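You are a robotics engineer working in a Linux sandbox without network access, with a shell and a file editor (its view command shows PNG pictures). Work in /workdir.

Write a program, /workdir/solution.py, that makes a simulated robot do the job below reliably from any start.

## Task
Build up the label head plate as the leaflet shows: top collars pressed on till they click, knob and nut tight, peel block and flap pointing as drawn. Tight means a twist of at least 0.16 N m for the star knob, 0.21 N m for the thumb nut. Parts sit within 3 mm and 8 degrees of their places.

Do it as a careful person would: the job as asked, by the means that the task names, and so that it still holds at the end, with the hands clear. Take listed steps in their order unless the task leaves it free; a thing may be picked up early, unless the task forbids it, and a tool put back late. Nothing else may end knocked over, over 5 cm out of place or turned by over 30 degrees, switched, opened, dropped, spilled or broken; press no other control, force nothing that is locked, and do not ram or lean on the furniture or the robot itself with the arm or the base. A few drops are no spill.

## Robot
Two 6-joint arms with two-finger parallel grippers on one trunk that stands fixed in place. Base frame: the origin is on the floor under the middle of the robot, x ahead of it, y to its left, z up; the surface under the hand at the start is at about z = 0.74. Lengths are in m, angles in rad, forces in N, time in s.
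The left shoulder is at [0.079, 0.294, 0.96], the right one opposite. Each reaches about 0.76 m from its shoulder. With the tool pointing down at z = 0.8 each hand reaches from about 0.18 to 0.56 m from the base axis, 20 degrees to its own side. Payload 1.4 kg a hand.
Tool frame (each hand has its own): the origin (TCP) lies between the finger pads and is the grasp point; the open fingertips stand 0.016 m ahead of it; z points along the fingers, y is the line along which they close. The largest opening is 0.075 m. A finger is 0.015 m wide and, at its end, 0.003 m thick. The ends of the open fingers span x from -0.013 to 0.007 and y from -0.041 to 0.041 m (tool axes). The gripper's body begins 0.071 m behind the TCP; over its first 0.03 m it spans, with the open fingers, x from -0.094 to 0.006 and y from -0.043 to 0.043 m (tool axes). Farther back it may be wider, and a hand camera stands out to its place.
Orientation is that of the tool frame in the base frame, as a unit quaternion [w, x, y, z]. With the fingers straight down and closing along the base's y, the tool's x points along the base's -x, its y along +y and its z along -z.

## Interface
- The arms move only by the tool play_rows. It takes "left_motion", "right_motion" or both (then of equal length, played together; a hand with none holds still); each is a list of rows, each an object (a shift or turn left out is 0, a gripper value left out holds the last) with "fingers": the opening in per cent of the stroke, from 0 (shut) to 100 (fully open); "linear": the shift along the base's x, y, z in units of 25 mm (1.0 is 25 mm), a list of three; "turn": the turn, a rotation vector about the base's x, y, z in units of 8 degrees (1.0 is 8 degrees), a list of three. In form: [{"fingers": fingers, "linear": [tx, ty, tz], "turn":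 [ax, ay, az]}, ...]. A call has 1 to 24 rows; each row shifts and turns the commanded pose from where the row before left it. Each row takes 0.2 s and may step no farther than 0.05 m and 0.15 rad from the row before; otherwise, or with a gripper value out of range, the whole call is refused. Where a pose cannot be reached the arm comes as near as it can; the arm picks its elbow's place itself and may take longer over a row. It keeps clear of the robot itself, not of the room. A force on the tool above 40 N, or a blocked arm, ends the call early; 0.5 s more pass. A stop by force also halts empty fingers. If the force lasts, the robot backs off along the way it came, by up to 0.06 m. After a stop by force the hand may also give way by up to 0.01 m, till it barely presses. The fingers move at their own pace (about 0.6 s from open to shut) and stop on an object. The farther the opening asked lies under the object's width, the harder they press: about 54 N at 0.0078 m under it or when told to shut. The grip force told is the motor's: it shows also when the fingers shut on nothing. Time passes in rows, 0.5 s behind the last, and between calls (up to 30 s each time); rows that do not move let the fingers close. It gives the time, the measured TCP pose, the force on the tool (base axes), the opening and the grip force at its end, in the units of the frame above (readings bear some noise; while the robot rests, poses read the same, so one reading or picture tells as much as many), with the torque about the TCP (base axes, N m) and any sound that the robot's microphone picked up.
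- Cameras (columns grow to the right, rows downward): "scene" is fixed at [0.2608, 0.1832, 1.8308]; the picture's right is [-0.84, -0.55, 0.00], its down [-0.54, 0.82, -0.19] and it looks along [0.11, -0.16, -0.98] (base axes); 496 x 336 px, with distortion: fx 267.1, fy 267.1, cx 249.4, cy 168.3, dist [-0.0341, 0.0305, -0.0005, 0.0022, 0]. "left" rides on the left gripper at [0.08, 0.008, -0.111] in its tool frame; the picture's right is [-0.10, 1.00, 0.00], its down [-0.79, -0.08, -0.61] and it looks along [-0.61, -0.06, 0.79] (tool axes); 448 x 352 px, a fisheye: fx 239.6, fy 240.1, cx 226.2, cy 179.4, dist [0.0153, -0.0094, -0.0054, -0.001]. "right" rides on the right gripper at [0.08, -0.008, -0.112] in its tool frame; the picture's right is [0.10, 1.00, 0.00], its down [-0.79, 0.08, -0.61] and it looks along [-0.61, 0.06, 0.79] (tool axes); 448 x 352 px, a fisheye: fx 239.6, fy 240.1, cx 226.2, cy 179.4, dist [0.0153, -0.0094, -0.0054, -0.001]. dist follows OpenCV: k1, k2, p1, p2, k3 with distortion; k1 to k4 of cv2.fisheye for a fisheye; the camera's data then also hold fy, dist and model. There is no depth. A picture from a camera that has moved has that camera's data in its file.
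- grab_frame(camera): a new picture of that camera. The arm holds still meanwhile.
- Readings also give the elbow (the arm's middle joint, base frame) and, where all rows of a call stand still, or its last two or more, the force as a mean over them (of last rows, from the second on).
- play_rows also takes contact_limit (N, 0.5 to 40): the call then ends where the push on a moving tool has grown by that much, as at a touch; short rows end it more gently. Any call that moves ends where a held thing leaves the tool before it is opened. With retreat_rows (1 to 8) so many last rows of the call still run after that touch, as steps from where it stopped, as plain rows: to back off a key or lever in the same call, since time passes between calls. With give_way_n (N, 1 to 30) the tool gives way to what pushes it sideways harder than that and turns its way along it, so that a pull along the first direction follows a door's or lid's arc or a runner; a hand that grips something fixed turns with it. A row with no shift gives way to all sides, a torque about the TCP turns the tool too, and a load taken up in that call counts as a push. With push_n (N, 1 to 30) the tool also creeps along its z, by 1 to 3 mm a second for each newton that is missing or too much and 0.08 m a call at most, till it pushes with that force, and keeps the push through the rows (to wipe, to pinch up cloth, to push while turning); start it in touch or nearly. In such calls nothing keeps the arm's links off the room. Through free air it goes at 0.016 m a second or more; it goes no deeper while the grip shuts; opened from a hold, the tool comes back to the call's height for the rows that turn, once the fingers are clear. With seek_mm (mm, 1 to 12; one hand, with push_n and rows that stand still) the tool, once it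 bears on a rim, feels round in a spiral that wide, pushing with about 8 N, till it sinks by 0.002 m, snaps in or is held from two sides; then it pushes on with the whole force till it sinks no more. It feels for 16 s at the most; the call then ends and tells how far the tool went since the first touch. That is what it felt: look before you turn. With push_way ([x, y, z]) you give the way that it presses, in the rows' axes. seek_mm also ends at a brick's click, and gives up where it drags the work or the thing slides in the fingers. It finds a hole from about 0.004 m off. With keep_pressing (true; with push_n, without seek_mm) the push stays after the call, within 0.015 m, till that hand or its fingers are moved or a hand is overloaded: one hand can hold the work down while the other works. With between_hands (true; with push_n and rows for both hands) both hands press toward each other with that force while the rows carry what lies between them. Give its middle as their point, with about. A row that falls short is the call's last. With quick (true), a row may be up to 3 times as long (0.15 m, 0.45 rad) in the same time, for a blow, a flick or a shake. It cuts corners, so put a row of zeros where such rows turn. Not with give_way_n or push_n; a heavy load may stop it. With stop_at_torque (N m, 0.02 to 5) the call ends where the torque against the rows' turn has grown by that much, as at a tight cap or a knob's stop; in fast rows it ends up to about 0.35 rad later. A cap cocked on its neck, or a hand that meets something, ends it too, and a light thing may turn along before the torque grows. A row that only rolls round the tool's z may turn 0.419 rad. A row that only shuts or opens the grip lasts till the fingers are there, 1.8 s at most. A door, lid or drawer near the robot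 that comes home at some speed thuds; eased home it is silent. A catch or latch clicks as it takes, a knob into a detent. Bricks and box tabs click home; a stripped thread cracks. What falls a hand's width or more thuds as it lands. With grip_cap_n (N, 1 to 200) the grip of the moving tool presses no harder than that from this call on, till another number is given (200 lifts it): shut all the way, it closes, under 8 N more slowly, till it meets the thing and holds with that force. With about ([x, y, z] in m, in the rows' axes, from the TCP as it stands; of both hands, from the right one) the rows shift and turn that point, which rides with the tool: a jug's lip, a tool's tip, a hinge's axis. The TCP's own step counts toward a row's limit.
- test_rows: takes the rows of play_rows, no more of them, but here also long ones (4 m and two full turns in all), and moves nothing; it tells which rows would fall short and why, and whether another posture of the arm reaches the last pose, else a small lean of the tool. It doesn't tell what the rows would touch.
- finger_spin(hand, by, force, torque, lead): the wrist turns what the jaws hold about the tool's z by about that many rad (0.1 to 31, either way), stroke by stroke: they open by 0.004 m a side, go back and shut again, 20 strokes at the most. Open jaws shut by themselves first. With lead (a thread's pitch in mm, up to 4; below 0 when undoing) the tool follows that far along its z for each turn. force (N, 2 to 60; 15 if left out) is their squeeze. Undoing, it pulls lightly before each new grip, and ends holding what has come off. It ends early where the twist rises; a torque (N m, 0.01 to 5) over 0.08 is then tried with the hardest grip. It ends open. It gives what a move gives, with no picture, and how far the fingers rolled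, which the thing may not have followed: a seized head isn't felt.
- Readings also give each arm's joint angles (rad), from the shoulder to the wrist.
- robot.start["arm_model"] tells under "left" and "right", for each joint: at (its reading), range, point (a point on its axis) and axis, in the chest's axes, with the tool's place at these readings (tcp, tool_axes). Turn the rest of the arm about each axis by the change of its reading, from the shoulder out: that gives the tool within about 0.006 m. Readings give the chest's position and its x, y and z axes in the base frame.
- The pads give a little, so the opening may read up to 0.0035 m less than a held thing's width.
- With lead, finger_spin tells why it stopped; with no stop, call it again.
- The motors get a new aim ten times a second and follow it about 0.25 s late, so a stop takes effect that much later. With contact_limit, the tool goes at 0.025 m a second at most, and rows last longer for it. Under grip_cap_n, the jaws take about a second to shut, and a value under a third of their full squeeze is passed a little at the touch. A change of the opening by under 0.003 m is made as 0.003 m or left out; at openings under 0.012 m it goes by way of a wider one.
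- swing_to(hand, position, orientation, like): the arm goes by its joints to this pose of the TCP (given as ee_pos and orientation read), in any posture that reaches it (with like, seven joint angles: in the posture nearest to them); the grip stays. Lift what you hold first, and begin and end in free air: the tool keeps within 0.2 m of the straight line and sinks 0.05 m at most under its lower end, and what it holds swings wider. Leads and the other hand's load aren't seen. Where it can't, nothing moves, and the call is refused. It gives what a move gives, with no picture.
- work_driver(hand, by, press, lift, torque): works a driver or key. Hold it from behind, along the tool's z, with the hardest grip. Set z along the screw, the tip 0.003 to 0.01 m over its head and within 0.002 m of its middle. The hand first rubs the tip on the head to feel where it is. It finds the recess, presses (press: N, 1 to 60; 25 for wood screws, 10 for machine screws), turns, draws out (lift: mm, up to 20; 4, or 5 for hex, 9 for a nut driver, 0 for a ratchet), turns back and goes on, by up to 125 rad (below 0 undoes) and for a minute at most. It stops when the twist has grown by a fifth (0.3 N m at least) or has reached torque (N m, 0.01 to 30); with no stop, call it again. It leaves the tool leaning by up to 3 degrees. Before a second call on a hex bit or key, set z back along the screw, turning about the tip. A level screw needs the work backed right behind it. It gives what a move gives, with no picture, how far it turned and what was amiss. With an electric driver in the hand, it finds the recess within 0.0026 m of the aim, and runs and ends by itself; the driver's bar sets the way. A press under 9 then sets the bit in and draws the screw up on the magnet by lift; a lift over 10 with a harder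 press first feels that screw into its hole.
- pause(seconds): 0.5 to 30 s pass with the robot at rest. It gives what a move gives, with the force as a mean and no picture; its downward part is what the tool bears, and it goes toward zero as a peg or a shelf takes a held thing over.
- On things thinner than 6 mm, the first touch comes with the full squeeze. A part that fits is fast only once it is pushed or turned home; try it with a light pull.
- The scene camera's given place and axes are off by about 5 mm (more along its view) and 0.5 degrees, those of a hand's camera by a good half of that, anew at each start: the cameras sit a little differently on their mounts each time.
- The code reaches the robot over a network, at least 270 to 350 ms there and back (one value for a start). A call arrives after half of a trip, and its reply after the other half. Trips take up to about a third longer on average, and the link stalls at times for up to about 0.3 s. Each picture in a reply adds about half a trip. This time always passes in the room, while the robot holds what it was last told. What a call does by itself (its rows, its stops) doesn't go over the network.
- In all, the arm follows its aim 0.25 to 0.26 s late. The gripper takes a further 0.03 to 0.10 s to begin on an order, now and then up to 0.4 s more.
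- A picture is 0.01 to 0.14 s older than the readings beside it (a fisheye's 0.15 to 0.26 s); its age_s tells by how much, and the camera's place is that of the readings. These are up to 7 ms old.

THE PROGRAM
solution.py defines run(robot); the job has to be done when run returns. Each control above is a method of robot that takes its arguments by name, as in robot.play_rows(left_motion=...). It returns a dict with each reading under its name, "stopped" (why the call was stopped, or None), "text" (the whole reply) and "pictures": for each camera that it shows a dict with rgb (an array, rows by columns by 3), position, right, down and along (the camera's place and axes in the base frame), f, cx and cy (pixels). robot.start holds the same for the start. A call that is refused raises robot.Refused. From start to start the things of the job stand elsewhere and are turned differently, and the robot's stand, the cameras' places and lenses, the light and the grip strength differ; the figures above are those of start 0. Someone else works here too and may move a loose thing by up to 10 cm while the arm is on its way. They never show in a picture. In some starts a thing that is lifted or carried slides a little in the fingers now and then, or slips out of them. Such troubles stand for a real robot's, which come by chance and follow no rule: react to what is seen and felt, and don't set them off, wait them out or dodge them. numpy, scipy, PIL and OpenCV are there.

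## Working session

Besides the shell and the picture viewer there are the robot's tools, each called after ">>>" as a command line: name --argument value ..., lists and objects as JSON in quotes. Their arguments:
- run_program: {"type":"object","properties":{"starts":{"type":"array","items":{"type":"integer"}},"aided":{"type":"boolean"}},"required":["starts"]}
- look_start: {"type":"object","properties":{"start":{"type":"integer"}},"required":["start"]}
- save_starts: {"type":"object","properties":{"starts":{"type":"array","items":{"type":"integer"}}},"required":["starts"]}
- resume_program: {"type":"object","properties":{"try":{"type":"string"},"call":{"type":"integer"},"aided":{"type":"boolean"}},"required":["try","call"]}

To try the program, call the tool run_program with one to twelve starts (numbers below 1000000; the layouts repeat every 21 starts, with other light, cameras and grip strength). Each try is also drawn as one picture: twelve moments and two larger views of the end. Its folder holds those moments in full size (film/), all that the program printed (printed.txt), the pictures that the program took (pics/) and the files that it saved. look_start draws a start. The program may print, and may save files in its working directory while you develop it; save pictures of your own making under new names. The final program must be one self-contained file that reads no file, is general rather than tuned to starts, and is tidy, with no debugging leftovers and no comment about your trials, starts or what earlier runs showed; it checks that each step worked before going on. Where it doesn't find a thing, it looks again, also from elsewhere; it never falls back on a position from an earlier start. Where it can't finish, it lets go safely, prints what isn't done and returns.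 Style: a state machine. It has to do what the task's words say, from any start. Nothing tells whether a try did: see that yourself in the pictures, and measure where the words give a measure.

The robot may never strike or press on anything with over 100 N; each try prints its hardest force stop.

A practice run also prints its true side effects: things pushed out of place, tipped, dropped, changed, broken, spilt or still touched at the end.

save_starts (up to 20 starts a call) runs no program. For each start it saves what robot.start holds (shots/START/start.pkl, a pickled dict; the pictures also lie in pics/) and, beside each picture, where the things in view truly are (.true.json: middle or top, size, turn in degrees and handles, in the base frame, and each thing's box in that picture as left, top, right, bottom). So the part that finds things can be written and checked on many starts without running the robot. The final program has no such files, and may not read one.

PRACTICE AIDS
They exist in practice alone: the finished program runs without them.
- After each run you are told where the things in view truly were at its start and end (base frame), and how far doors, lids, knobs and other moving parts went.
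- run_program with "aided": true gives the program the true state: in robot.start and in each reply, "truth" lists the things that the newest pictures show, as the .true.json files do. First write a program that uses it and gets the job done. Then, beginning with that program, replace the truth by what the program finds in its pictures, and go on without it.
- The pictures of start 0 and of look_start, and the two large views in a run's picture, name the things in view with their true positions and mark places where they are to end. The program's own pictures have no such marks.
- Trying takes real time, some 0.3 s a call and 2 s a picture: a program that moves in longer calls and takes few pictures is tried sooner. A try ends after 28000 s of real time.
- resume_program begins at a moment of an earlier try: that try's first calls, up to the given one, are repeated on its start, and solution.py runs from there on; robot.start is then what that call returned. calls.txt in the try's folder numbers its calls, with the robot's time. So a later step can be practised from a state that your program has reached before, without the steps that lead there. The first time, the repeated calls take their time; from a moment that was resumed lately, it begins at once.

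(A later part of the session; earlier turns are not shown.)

```bash
cd /workdir && wc -l src/*.py && cat build.sh && cat src/10_geometry.py src/20_belief.py src/30_shapes.py
```

```text
   13 src/00_head.py
  174 src/10_geometry.py
  119 src/20_belief.py
  211 src/30_shapes.py
  360 src/40_vision.py
  188 src/50_arm.py
  213 src/60_bench.py
  224 src/70_plan.py
  176 src/80_skills.py
  321 src/90_job.py
 1999 total
#!/bin/sh
# build.sh final | dev | exp FILE | lib
cd /workdir
case $1 in
 final) cat src/*.py > solution.py;;
 dev) cat src/*.py dev/harness.py $2 > solution.py;;
 lib) cat src/*.py > tmp/sol.$$; mv tmp/sol.$$ tmp/sol.py;;
esac
# ----------------------------------------------------------------------------------------------
# Geometry
# ----------------------------------------------------------------------------------------------

MM = 0.001
DEG = math.pi / 180
UP = np.array([0.0, 0.0, 1.0])
TOOL_DOWN = np.diag([-1.0, 1.0, -1.0])


def rotation(vector):
    return cv2.Rodrigues(np.asarray(vector, float))[0]


def rotation_vector(matrix):
    return Rotation.from_matrix(matrix).as_rotvec()


def wrap(angle, period=2 * math.pi):
    return (angle + period / 2) % period - period / 2


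def unit(vectors):
    return vectors / np.maximum(np.linalg.norm(vectors, axis=-1, keepdims=True), 1e-12)


def direction(angle):
    return np.array([math.cos(angle), math.sin(angle), 0.0])


def bearing(vector):
    return math.atan2(vector[1], vector[0])


class Pose:
    """A rigid placement: rotation matrix R and position p."""

    def __init__(self, R, p):
        self.R, self.p = np.array(R, float), np.array(p, float)

    @classmethod
    def level(cls, position, yaw=0.0):
        return cls(rotation(UP * yaw), position)

    @classmethod
    def tool(cls, position, heading, tilt=0.0):
        """Fingers down, their tips leaning by tilt towards heading, the camera on the other side."""
        return cls(rotation(UP * heading) @ rotation([0, -tilt, 0]) @ TOOL_DOWN, position)

    def __matmul__(self, other):
        return Pose(self.R @ other.R, self.R @ other.p + self.p)

    def inverse(self):
        return Pose(self.R.T, -self.R.T @ self.p)

    def apply(self, points):
        return np.asarray(points) @ self.R.T + self.p

    def local(self, points):
        return (np.asarray(points) - self.p) @ self.R

    def shifted(self, shift):
        return Pose(self.R, self.p + shift)

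    def raised(self, height):
        return self.shifted(UP * height)

    def turned(self, point, angle):
        """Turned about the vertical through the point."""
        return Pose.level(point, angle) @ self.shifted(-point)

    def nudged(self, twist):
        return Pose(rotation(twist[3:]) @ self.R, self.p + twist[:3])

    def twist_to(self, other):
        return np.r_[other.p - self.p, rotation_vector(other.R @ self.R.T)]

    @property
    def yaw(self):
        return bearing(self.R[:, 0])

    @property
    def lean(self):
        return math.acos(min(1.0, self.R[2, 2]))


class Solid:
    """A convex volume around the given corners."""

    def __init__(self, corners):
        self.corners = np.asarray(corners, float)
        planes = np.unique(ConvexHull(self.corners).equations.round(6), axis=0)
        self.normals, self.offsets = planes[:, :3], planes[:, 3]

    def distance(self, points):
        """A lower bound of each point's distance; negative inside."""
        return (points @ self.normals.T + self.offsets).max(axis=-1)

    def hides(self, eye, points, margin):
        """Whether the volume, grown by margin, lies between the eye and each point."""
        start = self.normals @ eye + self.offsets - margin
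        slope = (points - eye) @ self.normals.T
        crossing = -start / np.where(np.abs(slope) < 1e-12, 1e-12, slope)
        enter = np.where(slope < 0, crossing, 0.0).max(axis=-1)
        leave = np.where(slope >= 0, crossing, 1.0).min(axis=-1)
        return np.maximum(enter, 0.0) < np.minimum(leave, 1.0)


class Chain:
    """Nominal kinematics of one arm: a turret, three parallel pitch joints, a yaw and a roll."""

    JOINTS = [0, 1, 3, 4, 5, 6]

    def __init__(self, model, chest):
        self.zero = np.array(model["at"])[self.JOINTS]
        self.limits = np.array(model["range"])[self.JOINTS]
        self.points = chest.apply(np.array(model["point"])[self.JOINTS])
        self.axes = unit(np.array(model["axis"])[self.JOINTS] @ chest.R.T)
        axes = Rotation.from_matrix(np.array(model["tool_axes"]).T).as_matrix()
        self.tool = chest @ Pose(axes, model["tcp"])
        self.base = self.points[0]
        self.outward = np.cross(self.axes[1], UP)
        wrist = self.points[5] + self.axes[5] * ((self.points[4] - self.points[5]) @ self.axes[5])
        self.wrist_in_tool = self.tool.local(wrist)
        flat = [complex((p - self.base) @ self.outward, p[2]) for p in (*self.points[1:4], wrist)]
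        self.shoulder = flat[0]
        self.links = np.diff(flat)
        self.wrist_zero = self._wrist_angles(self.tool.R, self.outward)

    def frames(self, joints):
        """The tool's pose, and each joint's point and axis."""
        link, points, axes = Pose(np.eye(3), np.zeros(3)), [], []
        for point, axis, angle in zip(self.points, self.axes, joints - self.zero):
            points.append(link.apply(point))
            axes.append(link.R @ axis)
            turn = rotation(axis * angle)
            link = link @ Pose(turn, point - turn @ point)
        return link @ self.tool, np.array(points), np.array(axes)

    def forward(self, joints):
        return self.frames(joints)[0]

    @staticmethod
    def _wrist_angles(R, outward):
        """Pitch, sideways swing and roll of the tool relative to the arm's plane."""
        across = np.cross(UP, outward)
        along = R[:, 2]
        return np.array([math.atan2(along @ outward, -along[2]),
                         math.asin(np.clip(along @ across, -1, 1)),
                         math.atan2(R[:, 0] @ across, R[:, 1] @ across)])

    def solve(self, pose):
        """Elbow-up joint angles for a pose, and the stretch that is left (below 0: out of reach)."""
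        wrist = pose.apply(self.wrist_in_tool) - self.base * [1, 1, 0]
        outward = unit(wrist * [1, 1, 0])
        pitch, swing, roll = self._wrist_angles(pose.R, outward) - self.wrist_zero
        span = complex(wrist @ outward, wrist[2]) - self.shoulder - self.links[2] * np.exp(1j * pitch)
        upper, fore = np.abs(self.links[:2])
        spare = upper + fore - abs(span)
        rise = math.acos(np.clip((upper ** 2 + abs(span) ** 2 - fore ** 2) / (2 * upper * abs(span)), -1, 1))
        upper_link = span / abs(span) * np.exp(1j * rise) * upper
        first = np.angle(upper_link / self.links[0])
        second = np.angle((span - upper_link) / self.links[1])
        signs = np.sign([self.axes[0] @ UP, -1, -1, -1, self.axes[4] @ self.outward,
                         self.axes[5] @ self.tool.R[:, 2]])
        change = [wrap(bearing(outward) - bearing(self.outward)), first, second - first, pitch - second,
                  swing, roll]
        joints = self.zero + signs * change
        joints[5] = wrap(joints[5])
        return joints, spare

    def room(self, joints):
        """The least angle to a joint's stop."""
        return min((joints - self.limits[:, 0]).min(), (self.limits[:, 1] - joints).min())


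# ----------------------------------------------------------------------------------------------
# Belief: one Kalman filter over the arms' calibration and the poses of all things
# ----------------------------------------------------------------------------------------------

def spread(across, vertical, lean, yaw):
    """Standard deviations of a pose, given in mm and degrees."""
    return np.array([across * MM, across * MM, vertical * MM, lean * DEG, lean * DEG, yaw * DEG])


class Variable:
    """Six numbers of the belief: a Pose or a vector."""

    def __init__(self, value, slot):
        self.value, self.slot = value, slot

    def set(self, origin, change):
        self.value = origin.nudged(change) if isinstance(origin, Pose) else origin + change


class Belief:
    def __init__(self):
        self.variables = []
        self.covariance = np.zeros((0, 0))

    def new(self, value, sigma):
        size = len(self.covariance)
        variable = Variable(value, slice(size, size + 6))
        self.variables.append(variable)
        self.covariance = np.pad(self.covariance, (0, 6))
        self.loosen(variable, sigma)
        return variable

    def loosen(self, variable, sigma):
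        self.covariance[variable.slot, variable.slot] += np.diag(np.square(sigma))

    def fade(self, variable, kept, sigma):
        """Keeps only a share of each number's past; the rest is new and unknown by sigma."""
        self.covariance[variable.slot] *= kept[:, None]
        self.covariance[:, variable.slot] *= kept
        self.loosen(variable, sigma * np.sqrt(1 - kept ** 2))

    def reset(self, variable, value, sigma):
        variable.value = value
        self.fade(variable, np.zeros(6), sigma)

    def redefine(self, variable, function, inputs):
        """Makes the variable stand for a pose that is a function of other variables."""
        jacobian = self.jacobian(function, inputs)
        variable.value = function()
        self.covariance[variable.slot] = jacobian @ self.covariance
        self.covariance[:, variable.slot] = self.covariance @ jacobian.T

    def jacobian(self, function, inputs, step=1e-5):
        jacobian, pose = np.zeros((6, len(self.covariance))), function()
        for variable in inputs:
            origin = variable.value
            for column, change in enumerate(np.eye(6) * step, variable.slot.start):
                variable.set(origin, change)
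                jacobian[:, column] = pose.twist_to(function()) / step
            variable.value = origin
        return jacobian

    def uncertainty(self, function, inputs):
        jacobian = self.jacobian(function, inputs)
        return jacobian @ self.covariance @ jacobian.T

    def fuse(self, function, inputs, measured, information, slope=np.zeros(6)):
        """Takes in a measurement of a pose, whose cost is quadratic in the twist from `measured`."""
        origins = [variable.value for variable in self.variables]
        change = np.zeros(len(self.covariance))
        for _ in range(2):
            jacobian = self.jacobian(function, inputs)
            shared = self.covariance @ jacobian.T
            gain = shared @ np.linalg.inv(np.eye(6) + information @ jacobian @ shared)
            change = -gain @ (slope + information @ (measured.twist_to(function()) - jacobian @ change))
            for variable, origin in zip(self.variables, origins):
                variable.set(origin, change[variable.slot])
        self.covariance -= gain @ information @ shared.T
        self.covariance = (self.covariance + self.covariance.T) / 2


class Thing:
    """A rigid thing that stands free, sits on another thing or is held by an arm."""

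    def __init__(self, shape, belief):
        self.shape, self.belief = shape, belief
        self.variable = belief.new(Pose.level(np.zeros(3)), np.zeros(6))
        self.parent = None
        self.found = False

    @property
    def pose(self):
        return self.parent.pose @ self.variable.value if self.parent else self.variable.value

    @property
    def inputs(self):
        return {self.variable} | (self.parent.inputs if self.parent else set())

    def put(self, pose, sigma, parent=None):
        self.parent, self.found = parent, True
        self.belief.reset(self.variable, pose, sigma)

    def attach(self, parent):
        """Hands the thing over to another parent, right where it is."""
        if parent:
            self.belief.redefine(self.variable, lambda: parent.pose.inverse() @ self.pose,
                                 self.inputs | parent.inputs)
        else:
            self.belief.redefine(self.variable, lambda: self.pose, self.inputs)
        self.parent = parent

    def loosen(self, sigma):
        self.belief.loosen(self.variable, sigma)

    def constrain(self, pose, sigma):
        """Takes in what is known of the pose in the parent's frame; an infinite sigma leaves it open."""
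        self.belief.fuse(lambda: self.variable.value, {self.variable}, pose, np.diag(1 / np.square(sigma)))


# ----------------------------------------------------------------------------------------------
# Shapes (sizes in mm; a part's origin is under the middle of its hole, the plate's on its top face)
# ----------------------------------------------------------------------------------------------

TABLE = 0.740
TRAY_FLOOR = TABLE + 4 * MM
PLATE_TOP = TABLE + 15 * MM


def circle(diameter, x=0.0, y=0.0, sides=28):
    angles = np.arange(sides) * 2 * math.pi / sides
    return np.c_[np.cos(angles), np.sin(angles)] * diameter / 2 / math.cos(math.pi / sides) + [x, y]


def star(radius, swell, lobes, sides=40):
    angles = np.arange(sides) * 2 * math.pi / sides
    return np.c_[np.cos(angles), np.sin(angles)] * (radius + swell * np.cos(lobes * angles))[:, None]


def rectangle(length, width, x=0.0, y=0.0):
    return np.array([[-1, -1], [1, -1], [1, 1], [-1, 1]]) * [length / 2, width / 2] + [x, y]


def at_height(points, height):
    return np.c_[points[:, :2], np.full(len(points), height)]


def trace(corners, spacing):
    """Evenly spaced points on a counter-clockwise polygon, with their outward normals."""
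    points, normals = [], []
    for start, end in zip(corners, np.roll(corners, -1, axis=0)):
        count = max(1, round(np.linalg.norm(end - start) / spacing))
        points += [start + (end - start) * (k + 0.5) / count for k in range(count)]
        normals += [np.cross(unit(end - start), UP)] * count
    return np.array(points), np.array(normals)


def ring_edges(points, normals, soft):
    return points, normals, np.cross(UP, normals), np.full(len(points), soft)


class Prism(Solid):
    def __init__(self, outline, low, high, bevel=0.0, spacing=2.5):
        outline = np.asarray(outline, float) * MM
        self.low, self.high, self.bevel = low * MM, high * MM, bevel * MM
        self.top = at_height(outline, self.high)
        super().__init__(np.r_[self.top, at_height(outline, self.low)])
        self.rim, self.outward = trace(self.top, spacing * MM)
        self.side_normals = np.cross(unit(np.roll(self.top, -1, axis=0) - self.top), UP)
        self.levels = np.arange(self.low + spacing * MM, self.high - spacing * MM / 2, spacing * MM)

    def edges(self, eye, creases):
        """Points, outward normals and tangents of the edges that show, and which are bevels seen face on."""
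        found = []
        for level, way in ((self.high, UP), (self.low, -UP)):
            rim = at_height(self.rim, level)
            frontal, above = ((eye - rim) * self.outward).sum(axis=1), (eye - rim) @ way
            side, end, bevel = frontal > 0, above > 0, frontal + above > 0
            outline = rim - self.bevel * np.where((bevel != end)[:, None], self.outward, way)
            middle = rim - self.bevel * (self.outward + way) / 2
            found += [ring_edges(outline[side != end], self.outward[side != end], False),
                      ring_edges(middle[side & end & creases], self.outward[side & end & creases], True)]
        front = ((eye - self.top) * self.side_normals).sum(axis=1) > 0
        for k in np.flatnonzero(front != np.roll(front, 1)):
            count = len(self.levels)
            normal = unit(self.side_normals[k] + self.side_normals[k - 1])
            found.append((np.c_[np.tile(self.top[k, :2], (count, 1)), self.levels],
                          np.tile(normal, (count, 1)), np.tile(UP, (count, 1)), np.zeros(count, bool)))
        return map(np.concatenate, zip(*found))


class Shape:
    """Prisms with holes through them, or only in their underside if `capped`. It looks the same after a turn
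    by `period`, and upside down if `reversible`. `colour` is its brightness, warmth and greenness relative to
    the table."""

    def __init__(self, name, prisms, holes=(), period=0.0, colour=None, capped=False, reversible=False, extras=()):
        self.name, self.prisms, self.period, self.colour = name, prisms, period * DEG, colour
        self.reversible, self.oblong = reversible, period == 360
        self.solids = prisms + list(extras)
        self.height = max(prism.high for prism in prisms)
        self.top_holes, self.bottom_holes = (
            [ring_edges(*trace(at_height(hole * MM, level), 2 * MM), True) for hole in ends]
            for ends, level in ((() if capped else holes, self.height - prisms[-1].bevel / 2), (holes, 0.0)))
        self.corners = np.vstack([solid.corners for solid in self.solids])
        self.surface = np.vstack([at_height(prism.rim[::2], level) for prism in self.solids
                                  for level in np.arange(prism.high, max(prism.low, -MM), -10 * MM)])
        self.middle = (self.corners.min(axis=0) + self.corners.max(axis=0)) / 2
        self.radius = np.linalg.norm(self.corners[:, :2], axis=1).max()

    def underside(self, pose):
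        return pose.apply(self.corners)[:, 2].min()

    def lying(self, attitude, point):
        """The pose in which the shape, turned to this attitude, rests on the point."""
        pose = Pose(attitude, point - attitude @ self.middle)
        return pose.raised(point[2] - self.underside(pose))

    def attitudes(self):
        """A grid of the ways in which it may come to lie."""
        if self.oblong:
            angles = itertools.product(range(0, 360, round(0.6 / self.radius)), (-12, 0, 12),
                                       range(0, 180 if self.reversible else 360, 45))
        else:
            angles = [(yaw, 0, roll) for roll in range(0, 91 if self.reversible else 181, 18)
                      for yaw in np.linspace(0, 360, 1 + round(20 * math.sin(roll * DEG)), False)]
        return Rotation.from_euler("ZYX", list(angles), degrees=True).as_matrix()

    def edges(self, eye):
        found = self.top_holes * bool(eye[2] > self.height) + self.bottom_holes * bool(eye[2] < 0)
        for prism in self.prisms:
            points, normals, tangents, soft = prism.edges(eye, self is not PLATE)
            shown = np.ones(len(points), bool)
            for other in self.solids:
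                if other is not prism:
                    beside = at_height(points + normals * MM, 0) + UP * np.clip(
                        points[:, 2:], prism.low + MM, prism.high - MM)
                    shown &= ~other.hides(eye, points, -0.2 * MM) & (other.distance(beside) > 0)
            found.append((points[shown], normals[shown], tangents[shown], soft[shown]))
        return map(np.concatenate, zip(*found))


POSTS = [(-118, 46), (-78, -42), (-22, 46)]
PIN, STUD, FLAP_POST, SHAFT = (-4, -44), (50, -44), (116, -44), (92, 42)
DIGITS = [(-91.2, 28.8), (-51.3, -61.1), (4.8, 27.4)]

PLATE = Shape("plate", [Prism(rectangle(300, 170), -10, 0, spacing=5)], period=360, extras=[
    *(Prism(circle(10, *post, sides=8), 0, 53) for post in POSTS),
    Prism(circle(8, *PIN, sides=8), 0, 25.5), Prism(circle(8, *STUD, sides=8), 0, 33),
    Prism(rectangle(8, 8, *FLAP_POST), 0, 29.5),
    Prism(rectangle(12, 12, *SHAFT), 0, 33), Prism(circle(8, *SHAFT, sides=8), 33, 53)])
FLAT_COLLAR = Shape("flat collar", [Prism(circle(36.2), 0, 12, bevel=0.5)], [circle(10.6, sides=16)],
                    colour=(0.72, 0.08, -0.09), reversible=True)
GUIDE_ROLLER = Shape("guide roller", [Prism(circle(23), 0, 26, bevel=0.5)], [circle(10.6, sides=16)],
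                     colour=(-1.05, 0.04, -0.09), reversible=True)
CLIP_COLLAR = Shape("clip-on collar", [Prism(circle(36), 0, 5), Prism(circle(22), 5, 19, bevel=0.6)],
                    [circle(10.6, sides=16)], colour=(0.55, 0.08, -0.09), capped=True)
DRIVE_ROLLER = Shape("drive roller", [Prism(circle(44), 0, 34)], [rectangle(13, 13)],
                     period=90, colour=(0.0, -0.41, -0.01), reversible=True)
CLAMP_DISC = Shape("clamp disc", [Prism(circle(34.3), 0, 9, bevel=0.65)], [circle(8.8, sides=16)],
                   colour=(0.36, 0.06, -0.08), reversible=True)
STAR_KNOB = Shape("star knob", [Prism(circle(14), 0, 8), Prism(star(17, 2, 5), 8, 19, bevel=0.55)],
                  [circle(11.3, sides=16)], period=72, colour=(-0.75, 0.07, -0.09))
PEEL_BLOCK = Shape("peel block",
                   [Prism([(-18, -12.25), (89.5, -12.25), (89.5, -6), (68, 12.25), (-18, 12.25)], 0, 18)],
                   [circle(8.4, sides=16), circle(8.4, 54, sides=16)], period=360, colour=(0.04, 0.10, -0.09))
THUMB_NUT = Shape("thumb nut", [Prism(circle(16), 0, 6), Prism(circle(27.3), 6, 16)], [circle(9, sides=16)],
                  colour=(-0.18, 0.46, 0.02))
FLAP = Shape("flap", [Prism(rectangle(40.5, 3, 30.25), 1, 25), Prism(circle(21.9), 0, 26, bevel=0.5)],
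             [rectangle(8.5, 8.5)], period=360, colour=(0.15, 0.25, -0.11), reversible=True)

FINGER = np.array([(7, 0, 16), (7, 3, 16), (-5, 0, 16), (-5, 3, 16), (7, 25, -54), (7, 25, -70), (7, 0, -70),
                   (-60, 0, -60), (-60, 25, -60), (-20, 0, -3)]) * MM
FINGERS = [Solid(FINGER), Solid(FINGER * [1, -1, 1])]
PALM = Solid(np.array([(x, y, z) for x in (-94, 8) for y in (-62, 62) for z in (-64, -170)]) * MM)
HAND_CAMERA = Solid(np.array([(x, y, z) for x in (62, 100) for y in (-22, 22) for z in (-102, -140)]) * MM)
PAD = np.array([0, 0, 10]) * MM


def hand_solids(tool, gap):
    half = tool.R[:, 1] * gap / 2
    return [(FINGERS[0], tool.shifted(half)), (FINGERS[1], tool.shifted(-half)), (PALM, tool)]


def grip_at(point, heading, tilt=0.0):
    """The tool's pose with the ends of its pads on both sides of the point."""
    tool = Pose.tool(point, heading, tilt)
    return tool.shifted(-tool.R @ PAD)


class Grip:
    """Where a shape is taken, what the opening then reads, and the headings that suit it (None: any)."""

    def __init__(self, x, height, width, headings=None):
        self.point, self.width = np.array([x, 0, height]) * MM, width * MM
        self.headings = headings and np.array(headings) * DEG


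GRIPS = {FLAT_COLLAR: Grip(0, 8, 34.3), GUIDE_ROLLER: Grip(0, 17, 21.5), CLIP_COLLAR: Grip(0, 15, 20.8),
         DRIVE_ROLLER: Grip(0, 22, 42.8), CLAMP_DISC: Grip(0, 7.5, 32), STAR_KNOB: Grip(0, 13, 34.4),
         PEEL_BLOCK: Grip(27, 11, 23.6, [0, 180]), THUMB_NUT: Grip(0, 11, 26.5),
         FLAP: Grip(0, 16, 20.8, [0, 180, 20, -20, 160, -160, 36, -36, 144, -144])}


class Step:
    """One step of the leaflet. The part meets posts at the heights `entries`, slides down to `rest`
    and ends at `seat`. `yaws` are the turns on the plate that are right (None: any)."""

    def __init__(self, shape, place, entries, seat, rest=None, yaws=None, square=False, clicks=False, twist=None):
        self.shape, self.place, self.entries = shape, np.array([*place, 0]) * MM, np.array(entries) * MM
        self.seat, self.rest = seat * MM, (seat if rest is None else rest) * MM
        self.any_yaw = yaws is None
        self.yaws = np.array(range(0, 360, 10) if yaws is None else yaws) * DEG
        self.square, self.clicks, self.twist = square, clicks, twist

    def on_plate(self, height, yaw=0.0):
        return Pose.level(self.place + UP * height, yaw)


THREAD_PITCH = 1.25 * MM
LEAFLET = [*(Step(FLAT_COLLAR, post, [53], 0) for post in POSTS),
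           *(Step(GUIDE_ROLLER, post, [53], 12) for post in POSTS),
           *(Step(CLIP_COLLAR, post, [53], 38, rest=39, clicks=True) for post in POSTS),
           Step(DRIVE_ROLLER, SHAFT, [53, 33], 0, yaws=[0, 90, 180, 270], square=True),
           Step(CLAMP_DISC, SHAFT, [53], 34),
           Step(STAR_KNOB, SHAFT, [53], 43, rest=51, twist=0.16),
           Step(PEEL_BLOCK, PIN, [33, 25.5], 0, yaws=[0]),
           Step(THUMB_NUT, STUD, [33], 18, rest=25, twist=0.21),
           Step(FLAP, FLAP_POST, [29.5], 0, yaws=[0], square=True)]
```

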